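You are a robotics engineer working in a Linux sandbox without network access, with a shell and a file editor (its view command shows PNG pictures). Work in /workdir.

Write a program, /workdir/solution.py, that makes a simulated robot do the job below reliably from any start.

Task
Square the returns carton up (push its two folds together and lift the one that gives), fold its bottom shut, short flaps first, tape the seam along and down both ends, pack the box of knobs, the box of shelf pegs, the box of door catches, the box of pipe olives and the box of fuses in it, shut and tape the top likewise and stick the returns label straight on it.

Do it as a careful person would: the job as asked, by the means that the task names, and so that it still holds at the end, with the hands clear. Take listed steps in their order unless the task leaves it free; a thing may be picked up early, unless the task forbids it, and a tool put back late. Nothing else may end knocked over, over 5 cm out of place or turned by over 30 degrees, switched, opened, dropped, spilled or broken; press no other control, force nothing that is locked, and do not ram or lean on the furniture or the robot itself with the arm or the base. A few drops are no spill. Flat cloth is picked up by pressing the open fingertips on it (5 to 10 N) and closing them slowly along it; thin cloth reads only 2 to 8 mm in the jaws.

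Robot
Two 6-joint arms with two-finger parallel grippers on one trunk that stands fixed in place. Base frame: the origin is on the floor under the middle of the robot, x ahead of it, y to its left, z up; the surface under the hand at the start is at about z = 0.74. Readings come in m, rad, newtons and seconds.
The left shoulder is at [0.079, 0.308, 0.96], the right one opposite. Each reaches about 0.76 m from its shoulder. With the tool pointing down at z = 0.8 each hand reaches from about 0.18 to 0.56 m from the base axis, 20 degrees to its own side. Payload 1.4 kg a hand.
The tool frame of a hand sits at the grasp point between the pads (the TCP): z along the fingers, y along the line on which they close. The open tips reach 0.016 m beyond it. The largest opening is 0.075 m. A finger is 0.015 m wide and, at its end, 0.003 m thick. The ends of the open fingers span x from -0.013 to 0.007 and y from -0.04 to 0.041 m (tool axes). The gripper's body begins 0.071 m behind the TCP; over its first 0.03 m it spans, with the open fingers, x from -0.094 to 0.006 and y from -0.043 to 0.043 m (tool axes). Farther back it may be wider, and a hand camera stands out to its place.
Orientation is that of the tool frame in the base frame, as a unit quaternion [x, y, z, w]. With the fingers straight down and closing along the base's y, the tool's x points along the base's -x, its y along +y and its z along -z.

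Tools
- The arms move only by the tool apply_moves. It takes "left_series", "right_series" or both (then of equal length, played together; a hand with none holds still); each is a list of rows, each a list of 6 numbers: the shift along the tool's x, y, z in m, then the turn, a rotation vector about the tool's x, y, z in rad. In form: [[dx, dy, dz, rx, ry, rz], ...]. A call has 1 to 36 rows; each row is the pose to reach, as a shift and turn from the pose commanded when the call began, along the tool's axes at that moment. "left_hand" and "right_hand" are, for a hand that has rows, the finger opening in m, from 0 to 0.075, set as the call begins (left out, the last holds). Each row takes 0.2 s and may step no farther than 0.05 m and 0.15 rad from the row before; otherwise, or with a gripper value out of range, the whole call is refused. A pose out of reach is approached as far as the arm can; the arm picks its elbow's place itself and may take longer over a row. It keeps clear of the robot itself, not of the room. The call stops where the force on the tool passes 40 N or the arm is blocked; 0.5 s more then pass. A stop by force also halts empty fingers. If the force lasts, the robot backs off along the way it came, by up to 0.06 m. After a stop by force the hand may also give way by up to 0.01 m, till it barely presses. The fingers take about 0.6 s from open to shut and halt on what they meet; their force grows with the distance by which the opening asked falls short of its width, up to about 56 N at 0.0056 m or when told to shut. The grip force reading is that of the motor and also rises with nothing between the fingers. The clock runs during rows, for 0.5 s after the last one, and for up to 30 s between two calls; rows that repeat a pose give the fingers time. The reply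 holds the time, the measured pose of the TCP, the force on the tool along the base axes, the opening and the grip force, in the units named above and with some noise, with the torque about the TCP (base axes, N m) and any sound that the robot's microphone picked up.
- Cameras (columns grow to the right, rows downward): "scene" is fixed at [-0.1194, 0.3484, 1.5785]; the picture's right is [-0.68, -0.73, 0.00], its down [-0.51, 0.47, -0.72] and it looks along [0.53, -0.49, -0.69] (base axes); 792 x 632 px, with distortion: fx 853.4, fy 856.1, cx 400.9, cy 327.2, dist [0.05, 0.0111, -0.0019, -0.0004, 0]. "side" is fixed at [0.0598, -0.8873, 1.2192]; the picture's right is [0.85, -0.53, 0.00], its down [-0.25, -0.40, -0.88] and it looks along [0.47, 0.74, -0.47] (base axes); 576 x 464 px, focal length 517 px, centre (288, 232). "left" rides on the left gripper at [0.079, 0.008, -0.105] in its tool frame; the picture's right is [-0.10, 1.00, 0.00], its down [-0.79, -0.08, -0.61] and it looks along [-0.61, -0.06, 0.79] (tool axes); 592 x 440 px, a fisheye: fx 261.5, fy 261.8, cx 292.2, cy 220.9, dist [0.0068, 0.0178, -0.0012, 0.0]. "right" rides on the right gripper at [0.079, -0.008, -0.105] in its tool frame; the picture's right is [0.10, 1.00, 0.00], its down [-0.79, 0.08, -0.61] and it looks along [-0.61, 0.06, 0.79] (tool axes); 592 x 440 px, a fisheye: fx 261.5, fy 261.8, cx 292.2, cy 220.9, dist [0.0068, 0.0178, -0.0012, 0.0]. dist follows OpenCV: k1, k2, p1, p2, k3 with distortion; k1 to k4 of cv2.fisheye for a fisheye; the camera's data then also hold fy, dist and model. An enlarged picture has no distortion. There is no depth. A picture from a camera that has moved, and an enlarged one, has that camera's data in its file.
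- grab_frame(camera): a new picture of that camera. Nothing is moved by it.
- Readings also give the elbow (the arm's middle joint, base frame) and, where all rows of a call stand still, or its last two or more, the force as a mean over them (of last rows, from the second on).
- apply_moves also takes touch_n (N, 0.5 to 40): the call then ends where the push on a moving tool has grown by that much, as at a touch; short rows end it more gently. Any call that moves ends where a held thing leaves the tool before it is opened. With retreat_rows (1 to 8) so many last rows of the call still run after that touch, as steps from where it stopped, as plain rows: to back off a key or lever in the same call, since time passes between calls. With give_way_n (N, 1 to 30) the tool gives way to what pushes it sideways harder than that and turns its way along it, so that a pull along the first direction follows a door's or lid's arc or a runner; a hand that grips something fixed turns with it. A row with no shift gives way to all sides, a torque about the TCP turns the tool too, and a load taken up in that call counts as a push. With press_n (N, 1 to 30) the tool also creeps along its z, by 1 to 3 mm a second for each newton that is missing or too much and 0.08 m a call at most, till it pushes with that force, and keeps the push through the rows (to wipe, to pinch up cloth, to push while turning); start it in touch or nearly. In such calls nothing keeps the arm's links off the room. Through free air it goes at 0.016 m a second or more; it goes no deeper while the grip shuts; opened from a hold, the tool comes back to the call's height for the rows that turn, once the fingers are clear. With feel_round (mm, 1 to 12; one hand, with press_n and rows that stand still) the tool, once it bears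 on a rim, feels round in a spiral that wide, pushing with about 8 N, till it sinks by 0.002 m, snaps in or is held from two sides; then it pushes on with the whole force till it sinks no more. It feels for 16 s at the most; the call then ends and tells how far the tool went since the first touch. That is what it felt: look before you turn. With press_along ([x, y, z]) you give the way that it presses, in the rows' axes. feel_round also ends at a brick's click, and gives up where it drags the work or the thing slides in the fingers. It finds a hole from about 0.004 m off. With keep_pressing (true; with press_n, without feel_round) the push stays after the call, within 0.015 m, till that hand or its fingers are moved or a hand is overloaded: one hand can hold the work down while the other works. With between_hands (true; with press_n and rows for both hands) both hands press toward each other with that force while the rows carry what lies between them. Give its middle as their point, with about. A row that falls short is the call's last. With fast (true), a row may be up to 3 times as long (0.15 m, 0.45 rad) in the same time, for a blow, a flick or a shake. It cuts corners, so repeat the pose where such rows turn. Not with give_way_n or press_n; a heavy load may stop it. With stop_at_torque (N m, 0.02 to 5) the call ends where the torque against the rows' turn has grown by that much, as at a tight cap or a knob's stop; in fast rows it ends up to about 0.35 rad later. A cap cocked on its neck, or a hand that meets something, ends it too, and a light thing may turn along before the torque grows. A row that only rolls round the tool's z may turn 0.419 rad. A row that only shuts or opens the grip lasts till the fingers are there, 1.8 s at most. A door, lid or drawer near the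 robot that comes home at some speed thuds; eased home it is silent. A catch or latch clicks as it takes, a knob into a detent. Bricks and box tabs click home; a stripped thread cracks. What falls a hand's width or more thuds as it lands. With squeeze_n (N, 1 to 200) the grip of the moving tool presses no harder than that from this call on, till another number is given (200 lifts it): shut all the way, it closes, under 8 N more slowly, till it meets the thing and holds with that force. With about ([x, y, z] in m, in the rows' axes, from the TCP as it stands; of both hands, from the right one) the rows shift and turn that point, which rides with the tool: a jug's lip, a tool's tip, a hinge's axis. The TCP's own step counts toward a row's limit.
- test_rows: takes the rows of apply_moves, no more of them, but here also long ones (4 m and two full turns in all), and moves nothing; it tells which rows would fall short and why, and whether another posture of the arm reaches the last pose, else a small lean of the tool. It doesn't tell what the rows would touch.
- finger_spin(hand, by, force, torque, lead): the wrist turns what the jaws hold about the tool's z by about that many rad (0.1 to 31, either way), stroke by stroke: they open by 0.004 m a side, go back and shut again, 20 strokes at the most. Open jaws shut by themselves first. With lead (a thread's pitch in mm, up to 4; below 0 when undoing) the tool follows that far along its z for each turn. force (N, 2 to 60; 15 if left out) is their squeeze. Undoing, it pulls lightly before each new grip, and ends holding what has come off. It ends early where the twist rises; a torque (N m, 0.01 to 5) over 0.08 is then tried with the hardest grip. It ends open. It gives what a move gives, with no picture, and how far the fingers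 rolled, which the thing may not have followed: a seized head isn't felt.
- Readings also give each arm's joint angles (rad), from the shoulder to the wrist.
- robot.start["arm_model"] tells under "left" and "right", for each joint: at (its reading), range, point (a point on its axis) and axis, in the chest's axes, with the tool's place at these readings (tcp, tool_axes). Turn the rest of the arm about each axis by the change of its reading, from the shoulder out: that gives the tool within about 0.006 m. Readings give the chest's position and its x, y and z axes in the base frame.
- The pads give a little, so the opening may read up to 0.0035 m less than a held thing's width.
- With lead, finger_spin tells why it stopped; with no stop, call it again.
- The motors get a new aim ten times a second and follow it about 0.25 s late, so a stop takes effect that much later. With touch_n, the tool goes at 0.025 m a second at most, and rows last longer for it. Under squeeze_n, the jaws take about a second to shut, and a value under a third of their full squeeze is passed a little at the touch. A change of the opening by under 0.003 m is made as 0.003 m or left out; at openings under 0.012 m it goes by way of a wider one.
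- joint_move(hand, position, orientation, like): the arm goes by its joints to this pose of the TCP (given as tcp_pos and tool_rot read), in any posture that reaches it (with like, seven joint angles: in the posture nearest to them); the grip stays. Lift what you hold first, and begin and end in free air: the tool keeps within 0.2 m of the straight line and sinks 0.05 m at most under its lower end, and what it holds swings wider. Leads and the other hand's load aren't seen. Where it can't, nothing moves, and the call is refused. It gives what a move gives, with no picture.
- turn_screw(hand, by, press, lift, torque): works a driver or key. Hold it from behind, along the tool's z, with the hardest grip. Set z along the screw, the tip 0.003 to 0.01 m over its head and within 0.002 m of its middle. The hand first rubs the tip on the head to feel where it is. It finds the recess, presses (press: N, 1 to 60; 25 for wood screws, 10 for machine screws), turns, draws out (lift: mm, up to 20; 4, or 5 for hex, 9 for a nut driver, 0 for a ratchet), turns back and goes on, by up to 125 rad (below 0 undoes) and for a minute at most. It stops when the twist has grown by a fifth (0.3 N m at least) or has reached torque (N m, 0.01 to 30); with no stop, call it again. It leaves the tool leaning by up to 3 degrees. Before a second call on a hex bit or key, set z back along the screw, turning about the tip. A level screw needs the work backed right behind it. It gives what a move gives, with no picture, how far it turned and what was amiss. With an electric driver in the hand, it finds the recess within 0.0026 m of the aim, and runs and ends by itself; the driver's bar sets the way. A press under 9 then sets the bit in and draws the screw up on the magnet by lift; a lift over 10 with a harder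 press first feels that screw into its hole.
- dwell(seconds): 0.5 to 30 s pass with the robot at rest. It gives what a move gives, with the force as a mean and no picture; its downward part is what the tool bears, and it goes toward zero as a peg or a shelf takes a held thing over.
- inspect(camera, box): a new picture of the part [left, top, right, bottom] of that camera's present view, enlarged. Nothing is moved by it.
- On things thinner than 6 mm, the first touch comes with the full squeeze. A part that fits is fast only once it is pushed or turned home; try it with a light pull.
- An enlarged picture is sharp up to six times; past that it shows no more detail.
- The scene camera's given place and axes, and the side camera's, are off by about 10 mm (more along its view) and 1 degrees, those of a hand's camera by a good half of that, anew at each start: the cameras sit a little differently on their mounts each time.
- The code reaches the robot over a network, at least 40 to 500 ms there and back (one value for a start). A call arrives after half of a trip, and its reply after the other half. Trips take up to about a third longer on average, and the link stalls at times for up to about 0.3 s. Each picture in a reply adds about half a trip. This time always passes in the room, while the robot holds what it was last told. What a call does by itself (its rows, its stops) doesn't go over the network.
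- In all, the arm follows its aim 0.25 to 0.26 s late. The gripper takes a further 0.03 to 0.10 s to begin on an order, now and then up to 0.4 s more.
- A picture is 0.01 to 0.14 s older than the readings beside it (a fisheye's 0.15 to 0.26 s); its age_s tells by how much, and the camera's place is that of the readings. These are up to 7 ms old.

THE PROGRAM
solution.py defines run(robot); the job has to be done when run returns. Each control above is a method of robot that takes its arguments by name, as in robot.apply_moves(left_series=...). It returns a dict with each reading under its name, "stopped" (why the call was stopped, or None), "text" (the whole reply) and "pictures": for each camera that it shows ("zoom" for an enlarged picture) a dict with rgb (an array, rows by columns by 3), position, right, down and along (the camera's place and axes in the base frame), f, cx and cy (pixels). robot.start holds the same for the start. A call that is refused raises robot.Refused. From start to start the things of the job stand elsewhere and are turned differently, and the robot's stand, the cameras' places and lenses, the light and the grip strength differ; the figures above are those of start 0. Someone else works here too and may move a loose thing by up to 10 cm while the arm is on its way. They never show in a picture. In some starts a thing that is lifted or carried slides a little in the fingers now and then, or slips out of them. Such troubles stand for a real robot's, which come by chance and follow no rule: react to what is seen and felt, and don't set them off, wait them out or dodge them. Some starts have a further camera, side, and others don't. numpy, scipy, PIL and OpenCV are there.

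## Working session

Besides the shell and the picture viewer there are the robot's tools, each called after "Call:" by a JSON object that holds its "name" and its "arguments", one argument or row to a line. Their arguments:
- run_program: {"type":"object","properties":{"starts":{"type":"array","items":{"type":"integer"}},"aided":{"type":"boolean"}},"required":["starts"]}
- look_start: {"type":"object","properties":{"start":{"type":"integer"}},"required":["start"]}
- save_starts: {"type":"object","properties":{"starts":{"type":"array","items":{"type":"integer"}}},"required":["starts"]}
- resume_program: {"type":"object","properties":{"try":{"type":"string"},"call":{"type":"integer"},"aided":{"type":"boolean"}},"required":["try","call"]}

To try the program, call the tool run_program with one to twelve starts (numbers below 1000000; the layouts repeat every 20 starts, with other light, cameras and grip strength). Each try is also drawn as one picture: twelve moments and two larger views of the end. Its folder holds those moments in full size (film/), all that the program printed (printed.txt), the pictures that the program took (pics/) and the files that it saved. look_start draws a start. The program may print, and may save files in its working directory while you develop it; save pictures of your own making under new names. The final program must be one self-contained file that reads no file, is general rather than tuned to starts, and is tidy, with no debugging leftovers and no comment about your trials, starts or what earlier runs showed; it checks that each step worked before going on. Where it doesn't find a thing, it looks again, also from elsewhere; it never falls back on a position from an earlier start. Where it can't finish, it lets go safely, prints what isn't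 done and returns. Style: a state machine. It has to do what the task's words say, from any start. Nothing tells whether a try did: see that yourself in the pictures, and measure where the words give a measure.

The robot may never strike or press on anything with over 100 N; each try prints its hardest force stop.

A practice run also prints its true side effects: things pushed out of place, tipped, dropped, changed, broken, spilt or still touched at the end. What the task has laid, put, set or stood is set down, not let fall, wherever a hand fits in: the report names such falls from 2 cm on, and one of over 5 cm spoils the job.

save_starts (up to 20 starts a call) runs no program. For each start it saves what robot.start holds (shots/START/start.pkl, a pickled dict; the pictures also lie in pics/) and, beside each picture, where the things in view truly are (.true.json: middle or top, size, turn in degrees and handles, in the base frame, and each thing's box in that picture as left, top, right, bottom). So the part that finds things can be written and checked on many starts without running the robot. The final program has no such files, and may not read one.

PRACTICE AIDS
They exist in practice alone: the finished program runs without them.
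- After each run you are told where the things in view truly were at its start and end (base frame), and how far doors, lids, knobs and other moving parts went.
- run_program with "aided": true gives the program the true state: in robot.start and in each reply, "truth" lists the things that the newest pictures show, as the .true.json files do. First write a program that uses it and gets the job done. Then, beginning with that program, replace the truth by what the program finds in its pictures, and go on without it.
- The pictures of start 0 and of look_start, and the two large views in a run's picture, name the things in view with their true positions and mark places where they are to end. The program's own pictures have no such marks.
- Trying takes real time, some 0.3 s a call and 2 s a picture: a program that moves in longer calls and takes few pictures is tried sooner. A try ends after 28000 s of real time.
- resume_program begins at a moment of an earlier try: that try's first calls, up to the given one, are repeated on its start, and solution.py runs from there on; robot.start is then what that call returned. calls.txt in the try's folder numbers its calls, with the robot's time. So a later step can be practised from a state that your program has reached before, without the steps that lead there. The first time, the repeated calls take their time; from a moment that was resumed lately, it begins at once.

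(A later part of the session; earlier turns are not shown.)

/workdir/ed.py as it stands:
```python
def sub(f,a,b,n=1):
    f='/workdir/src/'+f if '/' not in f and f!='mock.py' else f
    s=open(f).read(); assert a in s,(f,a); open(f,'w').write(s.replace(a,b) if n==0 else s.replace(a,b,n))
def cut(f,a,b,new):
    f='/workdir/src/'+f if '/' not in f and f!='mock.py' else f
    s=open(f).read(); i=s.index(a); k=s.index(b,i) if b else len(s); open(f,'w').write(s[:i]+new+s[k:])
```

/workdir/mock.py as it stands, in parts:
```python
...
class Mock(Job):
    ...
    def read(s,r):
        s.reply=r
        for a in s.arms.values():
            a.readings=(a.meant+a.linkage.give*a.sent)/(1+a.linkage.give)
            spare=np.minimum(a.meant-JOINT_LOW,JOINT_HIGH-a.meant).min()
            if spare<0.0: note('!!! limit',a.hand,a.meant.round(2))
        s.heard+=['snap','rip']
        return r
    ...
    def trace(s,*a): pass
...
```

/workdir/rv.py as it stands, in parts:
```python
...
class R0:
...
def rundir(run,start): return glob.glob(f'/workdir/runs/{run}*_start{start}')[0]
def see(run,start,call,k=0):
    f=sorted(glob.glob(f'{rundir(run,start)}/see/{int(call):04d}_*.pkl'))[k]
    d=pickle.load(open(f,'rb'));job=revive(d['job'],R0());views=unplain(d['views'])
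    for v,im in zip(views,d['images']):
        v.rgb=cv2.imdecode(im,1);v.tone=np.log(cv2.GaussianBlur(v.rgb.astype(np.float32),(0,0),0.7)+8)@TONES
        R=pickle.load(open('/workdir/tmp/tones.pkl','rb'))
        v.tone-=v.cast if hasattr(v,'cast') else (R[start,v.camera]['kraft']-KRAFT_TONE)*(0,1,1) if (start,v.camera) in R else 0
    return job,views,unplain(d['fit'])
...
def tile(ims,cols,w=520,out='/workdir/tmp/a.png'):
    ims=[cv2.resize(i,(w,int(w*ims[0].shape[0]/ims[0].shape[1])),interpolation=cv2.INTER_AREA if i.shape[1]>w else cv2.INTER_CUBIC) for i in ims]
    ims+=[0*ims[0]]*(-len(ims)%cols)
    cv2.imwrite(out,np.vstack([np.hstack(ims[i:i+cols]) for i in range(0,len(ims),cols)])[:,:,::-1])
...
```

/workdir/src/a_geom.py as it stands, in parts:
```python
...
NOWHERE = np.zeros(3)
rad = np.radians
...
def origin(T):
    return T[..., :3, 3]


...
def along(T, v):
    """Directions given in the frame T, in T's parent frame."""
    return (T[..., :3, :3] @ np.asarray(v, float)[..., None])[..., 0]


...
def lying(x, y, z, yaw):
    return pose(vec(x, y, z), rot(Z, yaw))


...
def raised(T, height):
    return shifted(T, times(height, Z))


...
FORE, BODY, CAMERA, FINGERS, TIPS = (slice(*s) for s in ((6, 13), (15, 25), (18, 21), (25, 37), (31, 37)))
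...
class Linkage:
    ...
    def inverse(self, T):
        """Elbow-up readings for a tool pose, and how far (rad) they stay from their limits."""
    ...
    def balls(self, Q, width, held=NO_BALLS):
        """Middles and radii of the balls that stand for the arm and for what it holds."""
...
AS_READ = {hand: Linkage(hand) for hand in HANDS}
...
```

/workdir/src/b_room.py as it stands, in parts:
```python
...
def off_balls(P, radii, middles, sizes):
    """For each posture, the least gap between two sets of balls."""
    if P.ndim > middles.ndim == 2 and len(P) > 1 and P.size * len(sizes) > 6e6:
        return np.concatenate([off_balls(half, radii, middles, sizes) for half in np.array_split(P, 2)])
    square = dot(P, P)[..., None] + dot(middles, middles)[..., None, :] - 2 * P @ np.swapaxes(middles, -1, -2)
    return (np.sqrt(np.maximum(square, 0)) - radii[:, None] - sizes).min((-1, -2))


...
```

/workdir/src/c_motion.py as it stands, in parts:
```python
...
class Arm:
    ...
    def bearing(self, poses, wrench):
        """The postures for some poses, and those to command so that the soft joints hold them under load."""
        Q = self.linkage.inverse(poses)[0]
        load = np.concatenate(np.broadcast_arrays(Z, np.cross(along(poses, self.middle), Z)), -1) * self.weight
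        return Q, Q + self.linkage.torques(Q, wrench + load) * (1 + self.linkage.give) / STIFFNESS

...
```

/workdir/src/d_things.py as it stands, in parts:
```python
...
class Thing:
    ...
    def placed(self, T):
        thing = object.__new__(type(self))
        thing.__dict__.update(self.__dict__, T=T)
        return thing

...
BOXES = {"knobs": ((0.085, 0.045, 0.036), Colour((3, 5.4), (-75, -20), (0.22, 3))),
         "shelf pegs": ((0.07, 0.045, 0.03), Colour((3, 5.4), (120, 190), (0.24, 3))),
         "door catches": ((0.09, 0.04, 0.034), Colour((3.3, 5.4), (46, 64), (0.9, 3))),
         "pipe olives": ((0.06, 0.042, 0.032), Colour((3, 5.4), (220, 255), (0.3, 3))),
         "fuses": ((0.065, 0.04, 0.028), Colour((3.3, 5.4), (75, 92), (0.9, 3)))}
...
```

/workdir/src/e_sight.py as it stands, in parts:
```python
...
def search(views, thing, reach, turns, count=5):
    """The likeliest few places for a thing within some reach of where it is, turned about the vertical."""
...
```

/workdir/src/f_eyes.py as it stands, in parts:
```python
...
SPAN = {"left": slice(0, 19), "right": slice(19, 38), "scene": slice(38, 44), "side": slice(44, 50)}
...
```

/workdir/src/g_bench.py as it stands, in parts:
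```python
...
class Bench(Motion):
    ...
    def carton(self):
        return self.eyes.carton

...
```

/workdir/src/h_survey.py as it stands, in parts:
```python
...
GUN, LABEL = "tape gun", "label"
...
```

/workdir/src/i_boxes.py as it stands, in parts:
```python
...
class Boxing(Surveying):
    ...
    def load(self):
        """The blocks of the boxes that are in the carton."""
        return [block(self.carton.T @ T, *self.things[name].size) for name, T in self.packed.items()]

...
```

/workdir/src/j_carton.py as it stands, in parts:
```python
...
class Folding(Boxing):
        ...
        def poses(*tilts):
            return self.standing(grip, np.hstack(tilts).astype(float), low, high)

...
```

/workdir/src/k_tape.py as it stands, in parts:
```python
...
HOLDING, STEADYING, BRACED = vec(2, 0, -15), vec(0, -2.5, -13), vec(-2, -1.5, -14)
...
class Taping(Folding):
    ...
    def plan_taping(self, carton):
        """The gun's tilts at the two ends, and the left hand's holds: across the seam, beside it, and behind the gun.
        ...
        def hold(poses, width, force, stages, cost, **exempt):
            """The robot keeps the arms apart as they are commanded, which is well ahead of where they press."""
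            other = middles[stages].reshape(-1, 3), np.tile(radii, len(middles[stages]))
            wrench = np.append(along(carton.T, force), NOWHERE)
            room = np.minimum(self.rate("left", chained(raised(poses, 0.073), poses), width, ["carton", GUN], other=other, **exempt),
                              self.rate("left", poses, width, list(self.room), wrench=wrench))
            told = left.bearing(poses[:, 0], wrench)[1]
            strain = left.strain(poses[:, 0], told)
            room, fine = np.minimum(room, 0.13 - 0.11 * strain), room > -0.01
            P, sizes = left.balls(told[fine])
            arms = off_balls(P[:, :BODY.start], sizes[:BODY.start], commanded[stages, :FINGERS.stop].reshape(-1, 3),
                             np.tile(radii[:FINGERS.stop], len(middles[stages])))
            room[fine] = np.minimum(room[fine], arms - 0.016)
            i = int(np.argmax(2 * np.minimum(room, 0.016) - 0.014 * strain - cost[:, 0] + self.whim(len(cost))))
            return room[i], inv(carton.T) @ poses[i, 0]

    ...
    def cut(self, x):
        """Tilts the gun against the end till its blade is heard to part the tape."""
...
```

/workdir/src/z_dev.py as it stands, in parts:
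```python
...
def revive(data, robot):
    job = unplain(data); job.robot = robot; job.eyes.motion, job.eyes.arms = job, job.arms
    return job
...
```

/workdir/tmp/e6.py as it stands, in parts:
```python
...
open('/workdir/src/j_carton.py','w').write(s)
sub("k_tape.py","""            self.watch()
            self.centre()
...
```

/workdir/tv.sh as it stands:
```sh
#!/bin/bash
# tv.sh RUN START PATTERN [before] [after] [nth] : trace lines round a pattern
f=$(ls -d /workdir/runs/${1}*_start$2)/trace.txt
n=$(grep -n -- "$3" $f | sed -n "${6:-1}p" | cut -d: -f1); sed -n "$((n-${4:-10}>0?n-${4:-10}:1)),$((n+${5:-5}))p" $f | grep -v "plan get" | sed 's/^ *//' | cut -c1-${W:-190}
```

View /workdir/tmp/a.png

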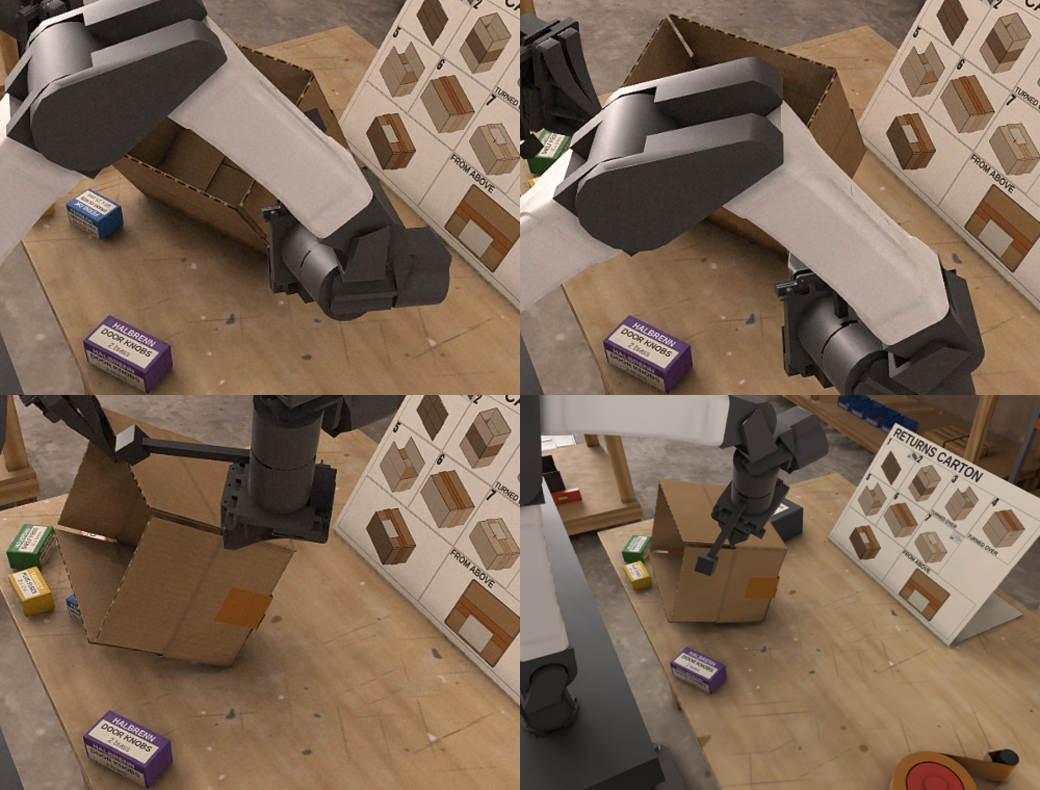

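```bash
cd /workdir; cat > tmp/t1.py <<'E'
import re,glob,sys
for f in sorted(glob.glob('/workdir/runs/06[1-9]*/trace.txt')):
    L=open(f).read().split('\n')
    for i,l in enumerate(L):
        if 'plan turn the carton over' in l and '(1 of' in l:
            out=[];seen=0;true=''
            for m in L[i+1:i+22]:
                if 'see watch' in m:
                    seen+=1
                    t=re.search(r'TRUE.*?tilt \d+',m);true=t.group(0)[5:] if t else ''
                    if seen==1: z0=re.search(r' p \[(.*?)\]',m).group(1).split()[2]
                    if seen==2: break
                elif seen and re.search(r'l p=.* r p=',m):
                    e=re.findall(r' e=\[(.*?)\]',m);F=re.findall(r'F=\[(.*?)\]',m)
                    out.append(f"{e[0].split(',')[2]}/{e[1].split(',')[2]}:{round(sum(float(v)**2 for v in F[0].split(',')[:2])**.5)}")
            print(f.split('/')[3][:13],L[i-2][-20:],z0,' '.join(out[:-2]),'|',true[-18:])
E
./py tmp/t1.py
```

```text
062_start100  [ 0.47 -0.81 -0.34] 0.877 0/-1:2 -4/-1:4 -6/1:11 -8/2:9 -9/5:10 1/3:8 |  yaw -55.0 tilt 90
062_start103  [ 0.47 -0.81 -0.34] 0.877 2/-3:0 -2/1:1 -4/-1:3 -6/2:11 -8/3:7 -6/2:12 2/4:10 |  yaw -55.0 tilt 90
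062_start112  [ 0.47 -0.81 -0.34] 0.878 0/-3:3 -2/-3:2 -3/-4:11 0/-2:10 1/-7:12 1/-1:9 |  yaw -55.0 tilt 90
062_start113  [ 0.47 -0.81 -0.34] 0.878 -1/-3:1 -1/0:1 0/0:2 -3/0:11 1/1:8 1/-1:9 1/-1:9 1/5:1 |  yaw -52.0 tilt 90
062_start124  [ 0.24 -0.91 -0.34] 0.878 3/-3:2 -1/-2:2 -5/1:2 -8/3:11 -10/5:9 -12/5:10 -1/10:9 |  yaw -58.0 tilt 90
062_start128  [ 0.24 -0.91 -0.34] 0.878 -4/-5:1 -4/0:0 1/1:1 0/4:12 -6/9:8 -7/9:9 9/9:11 |  yaw -56.0 tilt 90
062_start131  [ 0.47 -0.81 -0.34] 0.878 1/-4:2 -4/1:1 -6/1:11 -11/4:9 -13/6:12 0/8:11 |  yaw -57.0 tilt 90
062_start134  [ 0.47 -0.81 -0.34] 0.877 1/-5:2 -3/3:3 -6/4:11 -8/6:9 -10/9:11 -1/10:9 |  yaw -54.0 tilt 90
063_start141  [ 0.66 -0.66 -0.34] 0.877 1/-2:0 -4/-3:2 -7/-1:11 39/4:0 44/-3:2 50/-1:1 0/5:1 | yaw -81.0 tilt 180
063_start141  [ 0.66 -0.66 -0.34] 0.828 3/-1:1 -2/-2:2 -3/-2:8 -5/3:7 -1/-2:12 1/-3:8 |  yaw -54.0 tilt 90
063_start146  [ 0.24 -0.91 -0.34] 0.877 -1/-3:1 -4/-1:4 -6/3:12 -12/10:9 -14/6:9 -4/11:10 |  yaw -59.0 tilt 90
063_start150  [ 0.47 -0.81 -0.34] 0.876 2/-4:1 0/0:2 -3/1:2 -6/3:11 -11/4:10 -12/7:10 -3/6:8 |  yaw -56.0 tilt 90
063_start160  [ 0.47 -0.81 -0.34] 0.877 1/-4:1 -3/1:2 -6/4:9 -8/4:8 -8/6:11 0/5:10 |  yaw -54.0 tilt 90
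063_start165  [ 0.47 -0.81 -0.34] 0.877 1/-5:1 -1/1:1 -5/2:4 -6/4:11 -6/5:8 -9/4:11 1/10:7 |  yaw -54.0 tilt 90
063_start176  [ 0.47 -0.81 -0.34] 0.877 3/-2:3 -7/-2:3 -9/0:10 30/2:0 43/-3:1 50/-4:0 | yaw -98.0 tilt 151
063_start178  [ 0.47 -0.81 -0.34] 0.878 0/-5:1 -5/1:3 -7/2:11 -6/2:9 -11/7:11 0/8:9 |  yaw -54.0 tilt 90
063_start179  [ 0.24 -0.91 -0.34] 0.877 2/-2:1 -5/-3:3 -7/0:11 -12/-2:8 -15/3:9 9/7:10 |  yaw -56.0 tilt 90
```

```bash
cd /workdir; S='s/share \([0-9.]*\).* p \[\(.*\)\] wall.*yaw \(.*\) up/\1 [\2] yaw \3/'; grep -h "^  taping" runs/063*/trace.txt | cut -c1-170 | awk '{print}' | sed 's/  */ /g' | head -40; echo; W=260 ./tv.sh 063 157 "=== BOTTOM_TAPE" 1 14 | sed "$S" | cut -c1-170; grep -h "^site" runs/063_start157/trace.txt
```

```text
 taping [100] [30] 0.02 | 0.029 [-0.07 0. ] [ 0.5 -0. -0.87] | 0.017 [-0.04 0.064] [ 0.68 -0.67 -0.31] | 0.015 [-0.05 0.048] [ 0.64 -0.63 -0.45]
 taping [105] [30] 0.02 | 0.027 [-0.07 0. ] [ 0.42 -0. -0.91] | 0.016 [-0.08 0.064] [ 0.77 -0.57 -0.31] | 0.014 [-0.07 0.048] [ 0.76 -0.56 -0.34]
 taping [105] [30] 0.016 | 0.028 [-0.07 -0. ] [ 0.5 -0. -0.87] | 0.017 [-0.08 0.064] [ 0.63 -0.71 -0.31] | 0.012 [-0.07 0.048] [ 0.62 -0.71 -0.34]
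 taping [105] [30] 0.016 | 0.026 [-0.07 0. ] [ 0.42 0. -0.91] | 0.008 [-0.1 0.064] [ 0.72 -0.44 -0.53] | 0.001 [-0.07 0.048] [ 0.8 -0.49 -0.34]
 taping [105] [30] 0.019 | 0.030 [-0.05 0. ] [ 0.5 0. -0.87] | 0.017 [-0.1 0.064] [ 0.77 -0.47 -0.43] | 0.007 [-0.07 0.048] [ 0.8 -0.49 -0.34]
 taping [105] [30] 0.016 | 0.030 [-0.05 0. ] [ 0.5 0. -0.87] | 0.008 [-0.1 0.064] [ 0.71 -0.63 -0.31] | 0.001 [-0.07 0.048] [ 0.8 -0.49 -0.34]
 taping [105] [30] 0.016 | 0.026 [-0.07 0. ] [ 0.42 0. -0.91] | 0.009 [-0.1 0.064] [ 0.71 -0.63 -0.31] | 0.001 [-0.07 0.048] [ 0.8 -0.49 -0.35]
 taping [105] [35] 0.018 | 0.027 [-0.07 -0. ] [ 0.5 0. -0.87] | 0.018 [-0.06 0.064] [ 0.64 -0.7 -0.31] | 0.011 [-0.05 0.048] [ 0.64 -0.69 -0.34]
 taping [105] [35] 0.007 | 0.018 [-0.07 -0. ] [ 0.34 -0. -0.94] | 0.017 [-0.04 0.064] [ 0.75 -0.58 -0.31] | 0.014 [-0.07 0.03] [ 0.56 -0.61 -0.56]
 taping [105] [35] 0.007 | 0.017 [-0.07 0. ] [ 0.34 -0. -0.94] | 0.021 [-0.04 0.064] [ 0.72 -0.56 -0.42] | 0.017 [-0.05 0.03] [ 0.6 -0.66 -0.46]
 taping [105] [35] 0.007 | 0.017 [-0.07 0. ] [ 0.34 -0. -0.94] | 0.016 [-0.04 0.064] [ 0.64 -0.7 -0.31] | 0.014 [-0.07 0.03] [ 0.56 -0.61 -0.56]
 taping [105] [35] -7.254 | 0.029 [-0.05 0. ] [ 0.5 0. -0.87] | -0.014 [-0.1 0.064] [ 0.92 -0.25 -0.3 ] | -0.035 [-0.07 0.012] [ 0.56 0.14 -0.82]
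 taping [105] [30] 0.016 | 0.020 [-0.07 -0. ] [ 0.5 -0. -0.87] | 0.016 [-0.1 0.064] [ 0.67 -0.68 -0.31] | 0.003 [-0.07 0.048] [ 0.66 -0.67 -0.34]
 taping [105] [30] 0.017 | 0.022 [-0.05 -0. ] [ 0.5 -0. -0.87] | 0.017 [-0.1 0.064] [ 0.77 -0.56 -0.31] | 0.001 [-0.07 0.012] [ 0.65 -0.68 -0.34]
 taping [105] [35] 0.016 | 0.019 [-0.07 -0. ] [ 0.5 0. -0.87] | 0.001 [-0.1 0.064] [ 0.57 -0.76 -0.31] | -0.010 [-0.07 0.012] [ 0.69 -0.64 -0.34]
 taping [105] [30] 0.016 | 0.024 [-0.05 0. ] [ 0.57 0. -0.82] | 0.008 [-0.1 0.064] [ 0.66 -0.62 -0.42] | -0.012 [-0.03 0.012] [ 0.69 -0.45 -0.56]
 taping [105] [35] 0.016 | 0.024 [-0.05 0. ] [ 0.57 0. -0.82] | 0.001 [-0.1 0.064] [ 0.57 -0.76 -0.31] | -0.010 [-0.07 0.012] [ 0.69 -0.64 -0.34]
 taping [105] [35] 0.016 | 0.024 [-0.05 0. ] [ 0.57 0. -0.82] | 0.001 [-0.1 0.064] [ 0.57 -0.76 -0.31] | -0.010 [-0.07 0.012] [ 0.69 -0.64 -0.34]
 taping [105] [35] 0.017 | 0.024 [-0.07 -0. ] [ 0.42 0. -0.91] | 0.017 [-0.1 0.064] [ 0.52 -0.74 -0.42] | 0.003 [-0.07 0.048] [ 0.67 -0.66 -0.34]
 taping [105] [30] 0.017 | 0.030 [-0.05 -0. ] [ 0.5 0. -0.87] | 0.017 [-0.1 0.064] [ 0.78 -0.55 -0.31] | 0.005 [-0.05 0.048] [ 0.53 -0.77 -0.34]
 taping [105] [35] 0.017 | 0.030 [-0.05 -0. ] [ 0.5 0. -0.87] | 0.016 [-0.1 0.064] [ 0.44 -0.64 -0.63] | 0.005 [-0.07 0.048] [ 0.66 -0.67 -0.34]
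 taping [105] [35] 0.014 | 0.031 [-0.07 0. ] [ 0.42 -0. -0.91] | 0.016 [-0.06 0.064] [ 0.66 -0.69 -0.31] | 0.014 [-0.07 0.048] [ 0.62 -0.64 -0.45]
 taping [105] [35] 0.016 | 0.025 [-0.07 0. ] [ 0.5 0. -0.87] | 0.016 [-0.1 0.064] [ 0.66 -0.68 -0.31] | 0.007 [-0.07 0.048] [ 0.62 -0.64 -0.46]
 taping [105] [35] 0.008 | 0.018 [-0.07 -0. ] [ 0.34 0. -0.94] | 0.018 [-0.08 0.064] [ 0.66 -0.68 -0.31] | 0.014 [-0.07 0.048] [ 0.65 -0.67 -0.34]
 taping [105] [30] 0.02 | 0.021 [-0.07 -0. ] [ 0.5 -0. -0.87] | 0.017 [-0.06 0.064] [ 0.62 -0.72 -0.31] | 0.017 [-0.07 0.048] [ 0.58 -0.67 -0.45]
 taping [105] [30] 0.02 | 0.025 [-0.05 0. ] [ 0.57 -0. -0.82] | 0.016 [-0.04 0.064] [ 0.55 -0.64 -0.53] | 0.015 [-0.05 0.03] [ 0.48 -0.81 -0.35]
 taping [105] [35] 0.013 | 0.022 [-0.07 0. ] [ 0.42 -0. -0.91] | 0.017 [-0.08 0.064] [ 0.69 -0.66 -0.31] | 0.010 [-0.07 0.048] [ 0.65 -0.62 -0.45]
 taping [105] [30] 0.015 | 0.028 [-0.07 0. ] [ 0.5 0. -0.87] | 0.016 [-0.06 0.064] [ 0.63 -0.72 -0.31] | 0.016 [-0.07 0.048] [ 0.59 -0.67 -0.45]
 taping [105] [35] 0.014 | 0.026 [-0.07 -0. ] [ 0.42 -0. -0.91] | 0.018 [-0.04 0.064] [ 0.63 -0.71 -0.31] | 0.015 [-0.05 0.03] [ 0.49 -0.8 -0.34]
 taping [105] [30] 0.016 | 0.020 [-0.07 -0. ] [ 0.5 0. -0.87] | 0.016 [-0.06 0.064] [ 0.64 -0.7 -0.31] | 0.011 [-0.07 0.048] [ 0.6 -0.66 -0.45]
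 taping [105] [30] 0.017 | 0.022 [-0.07 0. ] [ 0.42 0. -0.91] | 0.010 [-0.1 0.064] [ 0.72 -0.45 -0.53] | 0.002 [-0.07 0.048] [ 0.7 -0.63 -0.34]
 taping [105] [30] 0.016 | 0.025 [-0.05 0. ] [ 0.5 0. -0.87] | 0.015 [-0.1 0.064] [ 0.81 -0.5 -0.31] | 0.009 [-0.07 0.048] [ 0.8 -0.5 -0.34]
 taping [105] [30] 0.016 | 0.025 [-0.05 0. ] [ 0.5 0. -0.87] | 0.009 [-0.1 0.064] [ 0.72 -0.45 -0.53] | 0.001 [-0.07 0.048] [ 0.7 -0.63 -0.35]
 taping [105] [30] 0.016 | 0.021 [-0.07 0. ] [ 0.42 -0. -0.91] | 0.010 [-0.1 0.064] [ 0.72 -0.45 -0.53] | 0.002 [-0.07 0.048] [ 0.62 -0.25 -0.74]

see watch [210] sc+le+ri 0.94 [ 0.42  -0.143  0.876] yaw -56.9 1.00 corner 88 flaps [97, 50, 100, 50] TRUE [0.347, -0.186, 0.876] yaw -57.0 tilt 90 fbf=51 lbf=90 lw=88 bb
=== BOTTOM_TAPE call 210 t=308.8 real 789
see watch [213] sc+le+ri 0.95 [ 0.42  -0.143  0.876] yaw -57.0 1.00 corner 88 flaps [97, 50, 100, 50] TRUE [0.347, -0.186, 0.876] yaw -57.0 tilt 90 fbf=51 lbf=90 lw=88 bb
[214] t=315.7 r p=[399,-321,972] e=[0,0,0] a=0 F=[-1,1,0] w=54
[215] t=320.4 r p=[390,-648,835] e=[0,0,-1] a=0 F=[-2,3,0] w=54
see confirm tape gun [217] sc+ri share 0.93 m 0.93 n 117 0.93 p [ 0.45  -0.626  0.77 ] yaw 10.7 TRUE [0.451, -0.62, 0.769] 11.0 0
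[218] t=321.9 r p=[393,-648,805] e=[-2,-1,-1] a=0 F=[-1,-1,1] w=54
[219] t=323.0 r p=[396,-646,807] e=[1,2,0] a=0 F=[-2,2,0] w=54
[220] t=324.3 r p=[406,-647,769] e=[4,-1,2] a=1 F=[0,0,1] w=54
[221] t=325.3 r p=[402,-646,766] e=[0,1,-1] a=1 F=[1,0,1] w=54
[222] t=326.8 r p=[402,-646,765] e=[-1,0,-2] a=0 F=[-1,1,2] w=22/60
[223] t=328.2 r p=[393,-644,810] e=[0,4,-6] a=1 F=[0,0,-6] w=22/60
taping [105] [35] 0.016 | 0.019 [-0.07 -0.  ] [ 0.5   0.   -0.87] | 0.001 [-0.1    0.064] [ 0.57 -0.76 -0.31] | -0.010 [-0.07   0.012] [ 0.69 -0.64 -0.34]
plan tape the carton where it stands: -0.0042 (0 of 1)
!!! TROUBLE BOTTOM_TAPE the arms can't tape the carton where it stands
[224] t=330.0 l p=[370,31,1064] e=[0,0,0] a=0 F=[0,0,1] w=0 r p=[393,-644,809] e=[0,1,-1] a=0 F=[-1,1,-4] w=22/60
site [ 0.42 -0.15  0.74] -54.0 0.002
site [ 0.448 -0.155  0.74 ] -54.0 0.0
```

```bash
cd /workdir; S='s/share \([0-9.]*\).* p \[\(.*\)\] wall.*yaw \(.*\) up/\1 [\2] yaw \3/'; for n in 1 2 3; do echo "-- 146 $n"; W=300 ./tv.sh 063 146 "!!! TROUBLE" 5 0 $n | sed "$S" | cut -c1-290; done; echo "-- 160"; W=300 ./tv.sh 063 160 "!!! TROUBLE" 5 0 1 | sed "$S" | cut -c1-290
```

```text
-- 146 1
[648] t=999.8 r p=[303,110,986] e=[-2,2,6] a=1 F=[1,-4,-4] w=22/51
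[649] t=1002.1 l p=[456,-12,914] e=[-1,3,-4] a=1 F=[0,1,-2] w=0
[650] t=1008.2 l p=[460,-41,887] e=[-3,3,1] a=1 F=[0,0,1] w=0
see watch [652] sc+le 0.96 [ 0.457 -0.145  0.792] yaw -58.4 1.00 corner 91 flaps [90, 92, 90, 91] TRUE [0.534, -0.097, 0.792] yaw -59.0 tilt 90 ltf=90 ftf=90 lw=89 btf=90 lbf=90 fbf=90 rtf=90
[653] t=1011.8 l p=[446,-56,858] e=[-16,-10,8] a=4 F=[-2,1,15] w=0 | left hand out of reach, approached as far as the arm can: row 10 (row 10: the arm would meet the other arm; short by 0.006 m and 0.017 rad)
!!! TROUBLE TOP_TAPE left hand out of reach, approached as far as the arm can
-- 146 2
roller [-102.    1.   62.] 9 False
[744] t=1144.5 r p=[332,54,1005] e=[1,-1,3] a=2 F=[0,-2,3] w=22/51
roller [-112.    1.   63.] 9 False
[745] t=1145.8 r p=[332,56,1007] e=[0,-1,5] a=2 F=[-1,-1,-5] w=22/50
[746] t=1146.8 r p=[331,58,1004] e=[30,-50,26] a=11 F=[0,-4,-5] w=22/51 | right hand out of reach, approached as far as the arm can: row 1 (row 1: the arm would meet the other arm; short by 0.005 m and 0.017 rad)
!!! TROUBLE TOP_TAPE right hand out of reach, approached as far as the arm can
-- 146 3
roller [-100.    1.   62.] 8 False
[817] t=1250.7 r p=[336,61,1006] e=[-1,-4,2] a=1 F=[0,-3,3] w=22/51 | heard: rip
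roller [-114.    2.   62.] 9 False
[818] t=1252.0 r p=[335,61,1006] e=[1,-1,1] a=1 F=[1,2,-5] w=22/51
[819] t=1253.0 r p=[334,59,1007] e=[30,-51,27] a=12 F=[1,0,-5] w=22/52 | right hand out of reach, approached as far as the arm can: row 1 (row 1: the arm would meet the other arm; short by 0.008 m and 0.035 rad)
!!! TROUBLE TOP_TAPE right hand out of reach, approached as far as the arm can
-- 160
[314] t=389.3 r p=[248,110,1077] e=[-1,1,2] a=2 F=[1,-3,-5] w=22/56
[315] t=391.3 l p=[406,6,999] e=[0,0,-1] a=1 F=[2,1,-1] w=0
[316] t=393.8 l p=[416,-19,967] e=[5,6,-3] a=2 F=[2,0,0] w=0
see watch [319] sc+si+le 0.90 [ 0.408 -0.126  0.877] yaw -54.4 1.00 corner 88 flaps [90, 90, 90, 90] TRUE [0.338, -0.174, 0.876] yaw -55.0 tilt 90 lbf=90 bbf=90 lw=89 bw=91 fbf=90 rbf=98
[320] t=395.2 l p=[415,-20,969] e=[6,6,34] a=1 F=[3,1,-1] w=0 | left hand out of reach, approached as far as the arm can: row 1 (row 1: the arm would meet the other arm; short by 0.013 m and 0.017 rad)
!!! TROUBLE BOTTOM_TAPE left hand out of reach, approached as far as the arm can
```

```bash
cd /workdir; sed -n 196,212p src/a_geom.py; cat > tmp/v.py <<'E'
from rv import *
G={'upper':slice(0,6),'fore':slice(6,13),'wrist':slice(13,15),'body':slice(15,18),'cam':slice(18,21),'body2':slice(21,25),'fing':slice(25,37)}
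def table(job,QL,QR):
    a=AS_READ['left'].balls(QL,0);b=AS_READ['right'].balls(QR,0.02);out=[]
    for n,s in G.items():
        for m,t in G.items():
            g=off_balls(a[0][s],a[1][s],b[0][t],b[1][t])
            if g<0.04: out.append(f'{n}-{m} {g:.3f}')
    print('   ',' | '.join(out))
for start,call,which in((160,319,2),(146,652,2)):
    job,_,_=see('063',start,call);L,R=job.arms['left'],job.arms['right']
    print(start,'as at watch');table(job,L.sent,R.sent)
    T=L.goal
    for dz,f in((0.015,0),(0.035,0),(0.035,.5),(0.035,1)):
        Q=L.bearing(raised(T,-dz),np.append(f*along(job.carton.T,STEADYING),NOWHERE))[1];print(dz,f);table(job,Q,R.sent)
import glob
print([os.path.basename(f) for f in sorted(glob.glob(rundir('063',146)+'/see/07[23]*.pkl'))])
E
./py tmp/v.py; W=200 ./tv.sh 063 146 "!!! TROUBLE" 24 0 2 | grep -v roller | cut -c1-150 | head -12
```

```text
OPEN = 0.075
TIP = vec(0, 0, 0.016)
HAND_CAMERA = pose((0.079, 0, -0.105), axes(vec(-0.61, 0, 0.79), x=Y))

HAND_BALLS = np.array([(-0.044, 0, -0.166, 0.036), (-0.044, 0, -0.128, 0.034), (-0.044, 0, -0.092, 0.036),
                       (0.085, 0, -0.115, 0.022), (0.05, 0, -0.11, 0.011), (0.02, 0, -0.105, 0.011)]
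                      + [(x, y, -0.083, 0.02) for x in (-0.076, -0.012) for y in (-0.026, 0.026)])
FINGER_BALLS = np.repeat([(-0.052, 0.01, -0.056, 0.018), (-0.032, 0.008, -0.036, 0.014), (-0.01, 0.01, -0.052, 0.016),
                          (-0.008, 0.007, -0.026, 0.012), (-0.006, 0.004, -0.006, 0.009), (-0.003, 0.002, 0.009, 0.007)],
                         2, axis=0)
FOREARM_BALLS = np.array([(0.027, y, 0.051, 0.05) for y in (-0.035, 0.035)]
                         + [(x, 0, 0.06, 0.036) for x in (0.086, 0.12, 0.155, 0.19)] + [(0.245, 0, 0.06, 0.048)])
FORE, BODY, CAMERA, FINGERS, TIPS = (slice(*s) for s in ((6, 13), (15, 25), (18, 21), (25, 37), (31, 37)))
NO_BALLS = np.zeros((0, 4))


def own_weight(Q):
160 as at watch
    upper-body2 0.028 | fore-body 0.036 | fore-body2 0.018 | fore-fing 0.023
0.015 0
    upper-body2 0.028 | fore-body 0.036 | fore-body2 0.019 | fore-fing 0.020
0.035 0
    upper-body2 0.028 | upper-fing 0.039 | fore-body 0.035 | fore-body2 0.022 | fore-fing 0.018
0.035 0.5
    upper-body2 0.026 | upper-fing 0.035 | fore-body 0.034 | fore-body2 0.024 | fore-fing 0.015
0.035 1
    upper-body2 0.026 | upper-fing 0.030 | fore-body 0.034 | fore-body2 0.027 | fore-fing 0.013
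146 as at watch
    upper-wrist 0.033 | upper-body2 0.033 | fore-body2 0.033 | fore-fing 0.035
0.015 0
    upper-wrist 0.034 | upper-body2 0.030 | fore-body2 0.030 | fore-fing 0.033
0.035 0
    upper-wrist 0.034 | upper-body 0.040 | upper-body2 0.024 | fore-body2 0.024 | fore-fing 0.029
0.035 0.5
    upper-wrist 0.034 | upper-body 0.032 | upper-body2 0.017 | fore-body 0.039 | fore-body2 0.018 | fore-fing 0.018
0.035 1
    upper-wrist 0.035 | upper-body 0.025 | upper-body2 0.011 | upper-fing 0.032 | fore-body 0.031 | fore-body2 0.013 | fore-fing 0.011
['0736_226_watch.pkl']
[731] t=1121.2 r p=[488,-197,1048] e=[1,-6,0] a=1 F=[0,0,2] w=22/51 | heard: rip
[732] t=1122.9 r p=[487,-199,1047] e=[-3,-1,-2] a=0 F=[0,0,-4] w=22/51
[733] t=1125.2 l p=[417,-85,920] e=[0,1,2] a=0 F=[4,-4,1] w=40
[734] t=1127.9 l p=[463,-9,880] e=[-1,1,-5] a=1 F=[2,-1,-2] w=0
see watch [736] sc+le share 0.97 m 0.97 n 150 0.93/1.00 p [ 0.458 -0.145  0.792] wall [ 0.384 -0.191  0.793] yaw -58.3 up 1.00 corner 91 flaps [90, 91
[737] t=1131.3 l p=[452,-15,857] e=[-10,-5,7] a=3 F=[0,0,16] w=0
[738] t=1133.4 r p=[493,-203,1048] e=[-3,2,0] a=1 F=[0,1,2] w=22/51
[739] t=1136.1 r p=[444,-124,1044] e=[1,-4,1] a=1 F=[2,-1,2] w=22/50 | heard: rip, rip
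[740] t=1138.4 r p=[405,-62,1031] e=[1,-4,1] a=1 F=[0,0,4] w=22/51 | heard: rip
[741] t=1140.3 r p=[376,-12,1021] e=[2,-3,1] a=1 F=[0,-2,2] w=22/51 | heard: rip
[742] t=1142.1 r p=[353,23,1014] e=[2,-3,2] a=1 F=[0,-2,4] w=22/51 | heard: rip
[743] t=1143.4 r p=[341,41,1009] e=[1,-2,3] a=1 F=[0,-3,4] w=22/51 | heard: rip
```

```bash
cd /workdir; cat > tmp/e1.py <<'E'
from ed import *
cut('k_tape.py','''            P, sizes = left.balls(told[fine])''','''            i = int(np.argmax(2 * np.minimum''','''            told_other = commanded[stages, :FINGERS.stop].reshape(-1, 3), np.tile(radii[:FINGERS.stop], len(middles[stages]))
            for Q in (told[fine], left.linkage.inverse(raised(poses[fine, 0], 0.035))[0]):
                P, sizes = left.balls(Q)
                room[fine] = np.minimum(room[fine], off_balls(P[:, :BODY.start], sizes[:BODY.start], *told_other) - 0.023)
''')
E
./py tmp/e1.py; cat > tmp/s2.py <<'E'
from rv import *
import time
run,start,name=sys.argv[1:4]
f=sorted(glob.glob(f'{rundir(run,start)}/cp_*_{name}.pkl'))[0]
job=revive(pickle.load(open(f,'rb'))['job'],R0())
out=[]
def note(*a): out.append(a)
for b in list(job.room):
    if b in BOXES or b==LABEL: del job.room[b]
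c=job.carton;z=origin(c.T)[2];print(name,origin(c.T),job.table,job.eyes.errors[SPAN['left']][:3].round(3),job.eyes.errors[SPAN['right']][:3].round(3))
for yaw in eval(sys.argv[4]):
    print('yaw',yaw)
    for x in eval(sys.argv[5]):
        row=[]
        for y in eval(sys.argv[6]):
            s=job.plan_taping(c.placed(lying(x,y,z,rad(yaw))))[0];a=out[-1]
            row.append('%5.0f(%3.0f %3.0f %3.0f %3.0f)'%tuple(1000*np.maximum([s,a[3],*[float(t.split()[1]) for t in a[4:]]],-.099)))
        print(' ',x,*row,flush=True)
E
(./py tmp/s2.py 063 146 TOP_TAPE "(-60,-54,-48,-42)" "(0.42,0.45,0.48)" "(-0.21,-0.185,-0.16,-0.135)" > tmp/o1.txt 2>&1 &); time ./py tmp/s2.py 063 157 BOTTOM_TAPE "(-60,-54,-48,-42)" "(0.39,0.42,0.45)" "(-0.21,-0.185,-0.16,-0.135)"; sleep 10; cat tmp/o1.txt
```

```text
BOTTOM_TAPE [ 0.41982642 -0.14268605  0.87645451] ((np.float64(0.22500000000000012), 0.9), (np.float64(-0.8700000000000301), np.float64(0.30999999999996986))) [-0.023  0.001  0.001] [ 0.005  0.001 -0.001]
yaw -60
  taping [105] [35] 0.014 | 0.017 [-0.07 -0.  ] [ 0.64 -0.   -0.77] | 0.009 [-0.1    0.064] [ 0.61 -0.73 -0.31] | -0.010 [-0.07   0.012] [ 0.68 -0.57 -0.45]
TOP_TAPE [ 0.45777211 -0.1439127   0.79188167] ((np.float64(0.3250000000000002), 0.9), (np.float64(-0.920000000000029), np.float64(0.2599999999999709))) [ 0.008  0.003 -0.004] [ 0.004 -0.002 -0.003]
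yaw -60
  taping [105] [35] -0.002 | 0.026 [-0.07 -0.  ] [ 0.5  -0.   -0.87] | 0.016 [-0.08   0.064] [ 0.69 -0.58 -0.42] | 0.006 [-0.07   0.048] [ 0.72 -0.6  -0.34]
Traceback (most recent call last):
  File "/workdir/tmp/s2.py", line 16, in <module>
    s=job.plan_taping(c.placed(lying(x,y,z,rad(yaw))))[0];a=out[-1]
                                                            ~~~^^^^
IndexError: list index out of rangeTraceback (most recent call last):
  File "/workdir/tmp/s2.py", line 16, in <module>
    s=job.plan_taping(c.placed(lying(x,y,z,rad(yaw))))[0];a=out[-1]
                                                            ~~~^^^^
IndexError: list index out of range

real	0m1.520s
user	0m1.190s
sys	0m0.305s
```

```bash
cd /workdir; sed -i 's/^def note(\*a): out.append(a)/import rv; rv.note=lambda *a: out.append(a)/' tmp/s2.py; (./py tmp/s2.py 063 146 TOP_TAPE "(-60,-54,-48,-42)" "(0.42,0.45,0.48)" "(-0.21,-0.185,-0.16,-0.135)" > tmp/o1.txt 2>&1 &); time ./py tmp/s2.py 063 157 BOTTOM_TAPE "(-60,-54,-48,-42)" "(0.39,0.42,0.45)" "(-0.21,-0.185,-0.16,-0.135)"; sleep 10; cat tmp/o1.txt
```

```text
BOTTOM_TAPE [ 0.41982642 -0.14268605  0.87645451] ((np.float64(0.22500000000000012), 0.9), (np.float64(-0.8700000000000301), np.float64(0.30999999999996986))) [-0.023  0.001  0.001] [ 0.005  0.001 -0.001]
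yaw -60
  0.39   -10( 14  17   9 -10)   -10( 14  29   6 -10)   -10( 14  24   3 -10)   -11( 13  16   1 -11)
  0.42   -11( 16  16  -4 -11)   -11( 15  18  -6 -11)   -12( 15  28  -7 -12)   -10( 14  22 -10 -10)
  0.45   -11( 22   8 -10 -11)   -13( 21  15 -10 -13)   -11( 20  19 -10 -11)   -11( 19  25 -10 -11)
yaw -54
  0.39    15( 15  17  18  15)    12( 15  30  18  12)    11( 15  25  17  11)    10( 15  17  16  10)
  0.42     9( 19  17  18   9)     6( 18  16  17   6)     5( 18  30  19   5)     2( 18  24  16   2)
  0.45    -1( 25   6  14  -1)   -10( 25  16   9 -10)   -10( 24  18   5 -10)   -10( 23  28   2 -10)
yaw -48
  0.39     1(  1  18  21  16)    -0( -0  29  23  17)    -2( -2  24  16  17)    -3( -3  17  21  16)
  0.42    16( 20  16  17  17)    15( 22  15  21  17)    17( 22  30  19  17)    17( 22  25  18  17)
  0.45     6( 21   6  19  17)    16( 16  17  19  17)    13( 26  16  17  13)    12( 27  30  16  12)
yaw -42
  0.39   -19(-19  19  24  17)   -18(-18  26  23  16)   -18(-18  22  23  19)   -17(-17  16  20  18)
  0.42    15( 16  15  22  18)    16( 16  18  22  16)    15( 15  29  19  18)     8(  8  24  21  16)
  0.45     8( 15   8  19  13)    16( 25  16  19  16)    15( 16  18  18  15)    14( 22  29  17  14)
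TOP_TAPE [ 0.45777211 -0.1439127   0.79188167] ((np.float64(0.3250000000000002), 0.9), (np.float64(-0.920000000000029), np.float64(0.2599999999999709))) [ 0.008  0.003 -0.004] [ 0.004 -0.002 -0.003]
yaw -60
  0.42    -2( -2  26  16   6)    -2( -2  22  21   9)    -2( -2  18  17   8)    -4( -2  29  10  -4)
  0.45   -10( 19  17  14 -10)     0( 18  26  13   0)     2( 17  22  11   2)   -10( 16  17   3 -10)
  0.48   -12( 24  13  -3 -12)   -10( 23  18  -4 -10)   -12( 22  25  -1 -12)   -10( 21  19  -4 -10)
yaw -54
  0.42   -13(-13  26  19  17)   -13(-13  23  18  15)   -13(-13  19  16  17)   -13(-13  24  18  13)
  0.45    13( 13  17  15  15)    13( 13  28  21  16)    13( 13  24  19  16)    12( 13  19  16  12)
  0.48     9( 28  13  16   9)    11( 28  17  16  11)    15( 27  27  16  15)    12( 25  22  18  12)
yaw -48
  0.42   -14(-14  25  19  18)   -14(-14  22  18  18)   -14(-14  19  19  20)   -14(-14  21  22  19)
  0.45     3(  3  17  21  13)     3(  3  28  24  15)     3(  3  24  17  17)     3(  3  19  19  17)
  0.48    13( 24  13  18  15)    17( 25  17  17  18)    16( 25  28  21  16)    17( 25  23  19  17)
yaw -42
  0.42   -14(-14  22  19  17)   -14(-14  19  17  18)   -14(-14  17  19  24)   -14(-14  20  18  21)
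  0.45    -4( -4  18  24  17)    -4( -4  26  25  18)    -4( -4  22  18  19)    -4( -4  18  18  20)
  0.48    13( 19  13  21  18)    15( 24  17  22  15)    17( 19  27  21  17)    17( 24  23  17  17)
real	0m52.446s
user	0m43.931s
sys	0m7.840s
```

```bash
cd /workdir; S='s/share \([0-9.]*\).* p \[\(.*\)\] wall.*yaw \(.*\) up/\1 [\2] yaw \3/'; grep -E "^===|!!!" runs/063_start179/trace.txt | cut -c1-120 | tail -24; for n in 1 2; do echo "-- 179 $n"; W=300 ./tv.sh 063 179 "!!! TROUBLE" 9 0 $n | sed "$S" | cut -c1-230; done
```

```text
=== BOTTOM_SHORT call 133 t=206.8 real 504
=== BOTTOM_LONG call 184 t=261.8 real 649
!!! TROUBLE BOTTOM_LONG stopped in row 4 (left hand): the arm was blocked (hand on something outside)
=== BOTTOM_LONG call 233 t=322.3 real 809
=== BOTTOM_TAPE call 251 t=342.2 real 862
=== TURN call 369 t=489.3 real 1304
=== PACK call 389 t=516.4 real 1394
=== PACK call 413 t=554.8 real 1490
=== PACK call 459 t=627.7 real 1676
=== PACK call 478 t=656.9 real 1754
=== PACK call 526 t=729.9 real 1932
=== PACK call 564 t=783.1 real 2065
=== TOP_SHORT call 564 t=783.1 real 2065
!!! TROUBLE TOP_SHORT stopped in row 3 (left hand): the arm was blocked (hand on something outside)
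=== TOP_SHORT call 633 t=859.2 real 2287
=== TOP_LONG call 633 t=859.2 real 2287
!!! TROUBLE TOP_LONG stopped in row 4 (left hand): the arm was blocked (hand on something outside)
=== TOP_LONG call 681 t=916.7 real 2467
=== TOP_TAPE call 681 t=916.7 real 2467
!!! TROUBLE TOP_TAPE an arm finds no free way
=== TOP_TAPE call 762 t=1026.4 real 2846
!!! TROUBLE TOP_TAPE stopped in row 2 (left hand): the arm was blocked (hand on something outside)
=== TOP_TAPE call 861 t=1160.0 real 3288
!!! TROUBLE TOP_TAPE the roller doesn't stay on the carton's end
-- 179 1
[218] t=306.2 l p=[469,-91,1002] e=[-3,2,3] a=0 F=[-4,3,-1] w=0 r p=[341,-192,1001] e=[-2,2,-1] a=0 F=[-1,0,1] w=0
tips [15. 15.] [0.069 0.065]
[219] t=307.6 l p=[445,-111,979] e=[-3,1,-5] a=1 F=[4,0,3] w=0 r p=[367,-173,985] e=[-1,2,-2] a=1 F=[-4,-2,1] w=0
tips [49. 47.] [0.064 0.065]
[220] t=308.9 l p=[449,-117,972] e=[17,7,18] a=4 F=[2,3,6] w=0 r p=[380,-163,956] e=[-3,0,0] a=0 F=[-4,-2,5] w=0
tips [54. 76.] [0.058 0.064]
[221] t=310.4 l p=[445,-120,963] e=[15,5,17] a=4 F=[0,2,8] w=0 r p=[382,-162,949] e=[-3,0,1] a=1 F=[-3,-1,4] w=0
tips [64. 83.] [0.057 0.064]
[222] t=312.4 l p=[449,-129,954] e=[19,-4,18] a=6 F=[-1,1,3] w=0 r p=[393,-158,955] e=[8,4,16] a=4 F=[0,0,2] w=0 | stopped: stopped in row 4 (left hand): the arm was blocked (hand on something outside); the commanded pose is now t
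!!! TROUBLE BOTTOM_LONG stopped in row 4 (left hand): the arm was blocked (hand on something outside)
-- 179 2
[619] t=846.6 l p=[407,-81,805] e=[0,0,-5] a=0 F=[4,-4,1] w=0 r p=[487,-221,813] e=[-1,-3,3] a=1 F=[-4,0,2] w=0
tips [137. 133.] [0.069 0.063]
[620] t=847.6 l p=[404,-77,803] e=[10,-15,11] a=4 F=[4,-5,3] w=0 r p=[491,-227,807] e=[-10,11,15] a=2 F=[-8,4,6] w=0
tips [141. 141.] [0.067 0.062]
[621] t=848.9 l p=[404,-76,803] e=[10,-14,11] a=4 F=[6,-8,3] w=0 r p=[491,-227,806] e=[-10,12,14] a=2 F=[-10,6,7] w=0
tips [141. 141.] [0.066 0.063]
[622] t=850.2 l p=[405,-75,804] e=[11,-13,12] a=4 F=[7,-10,3] w=0 r p=[490,-227,806] e=[-11,11,14] a=2 F=[-13,8,7] w=0
tips [141. 141.] [0.065 0.063]
[623] t=851.9 l p=[416,-90,813] e=[22,-28,21] a=8 F=[2,-1,1] w=0 r p=[481,-218,811] e=[-20,20,19] a=6 F=[0,1,1] w=0 | stopped: stopped in row 3 (left hand): the arm was blocked (hand on something outside); the commanded pose is no
!!! TROUBLE TOP_SHORT stopped in row 3 (left hand): the arm was blocked (hand on something outside)
```

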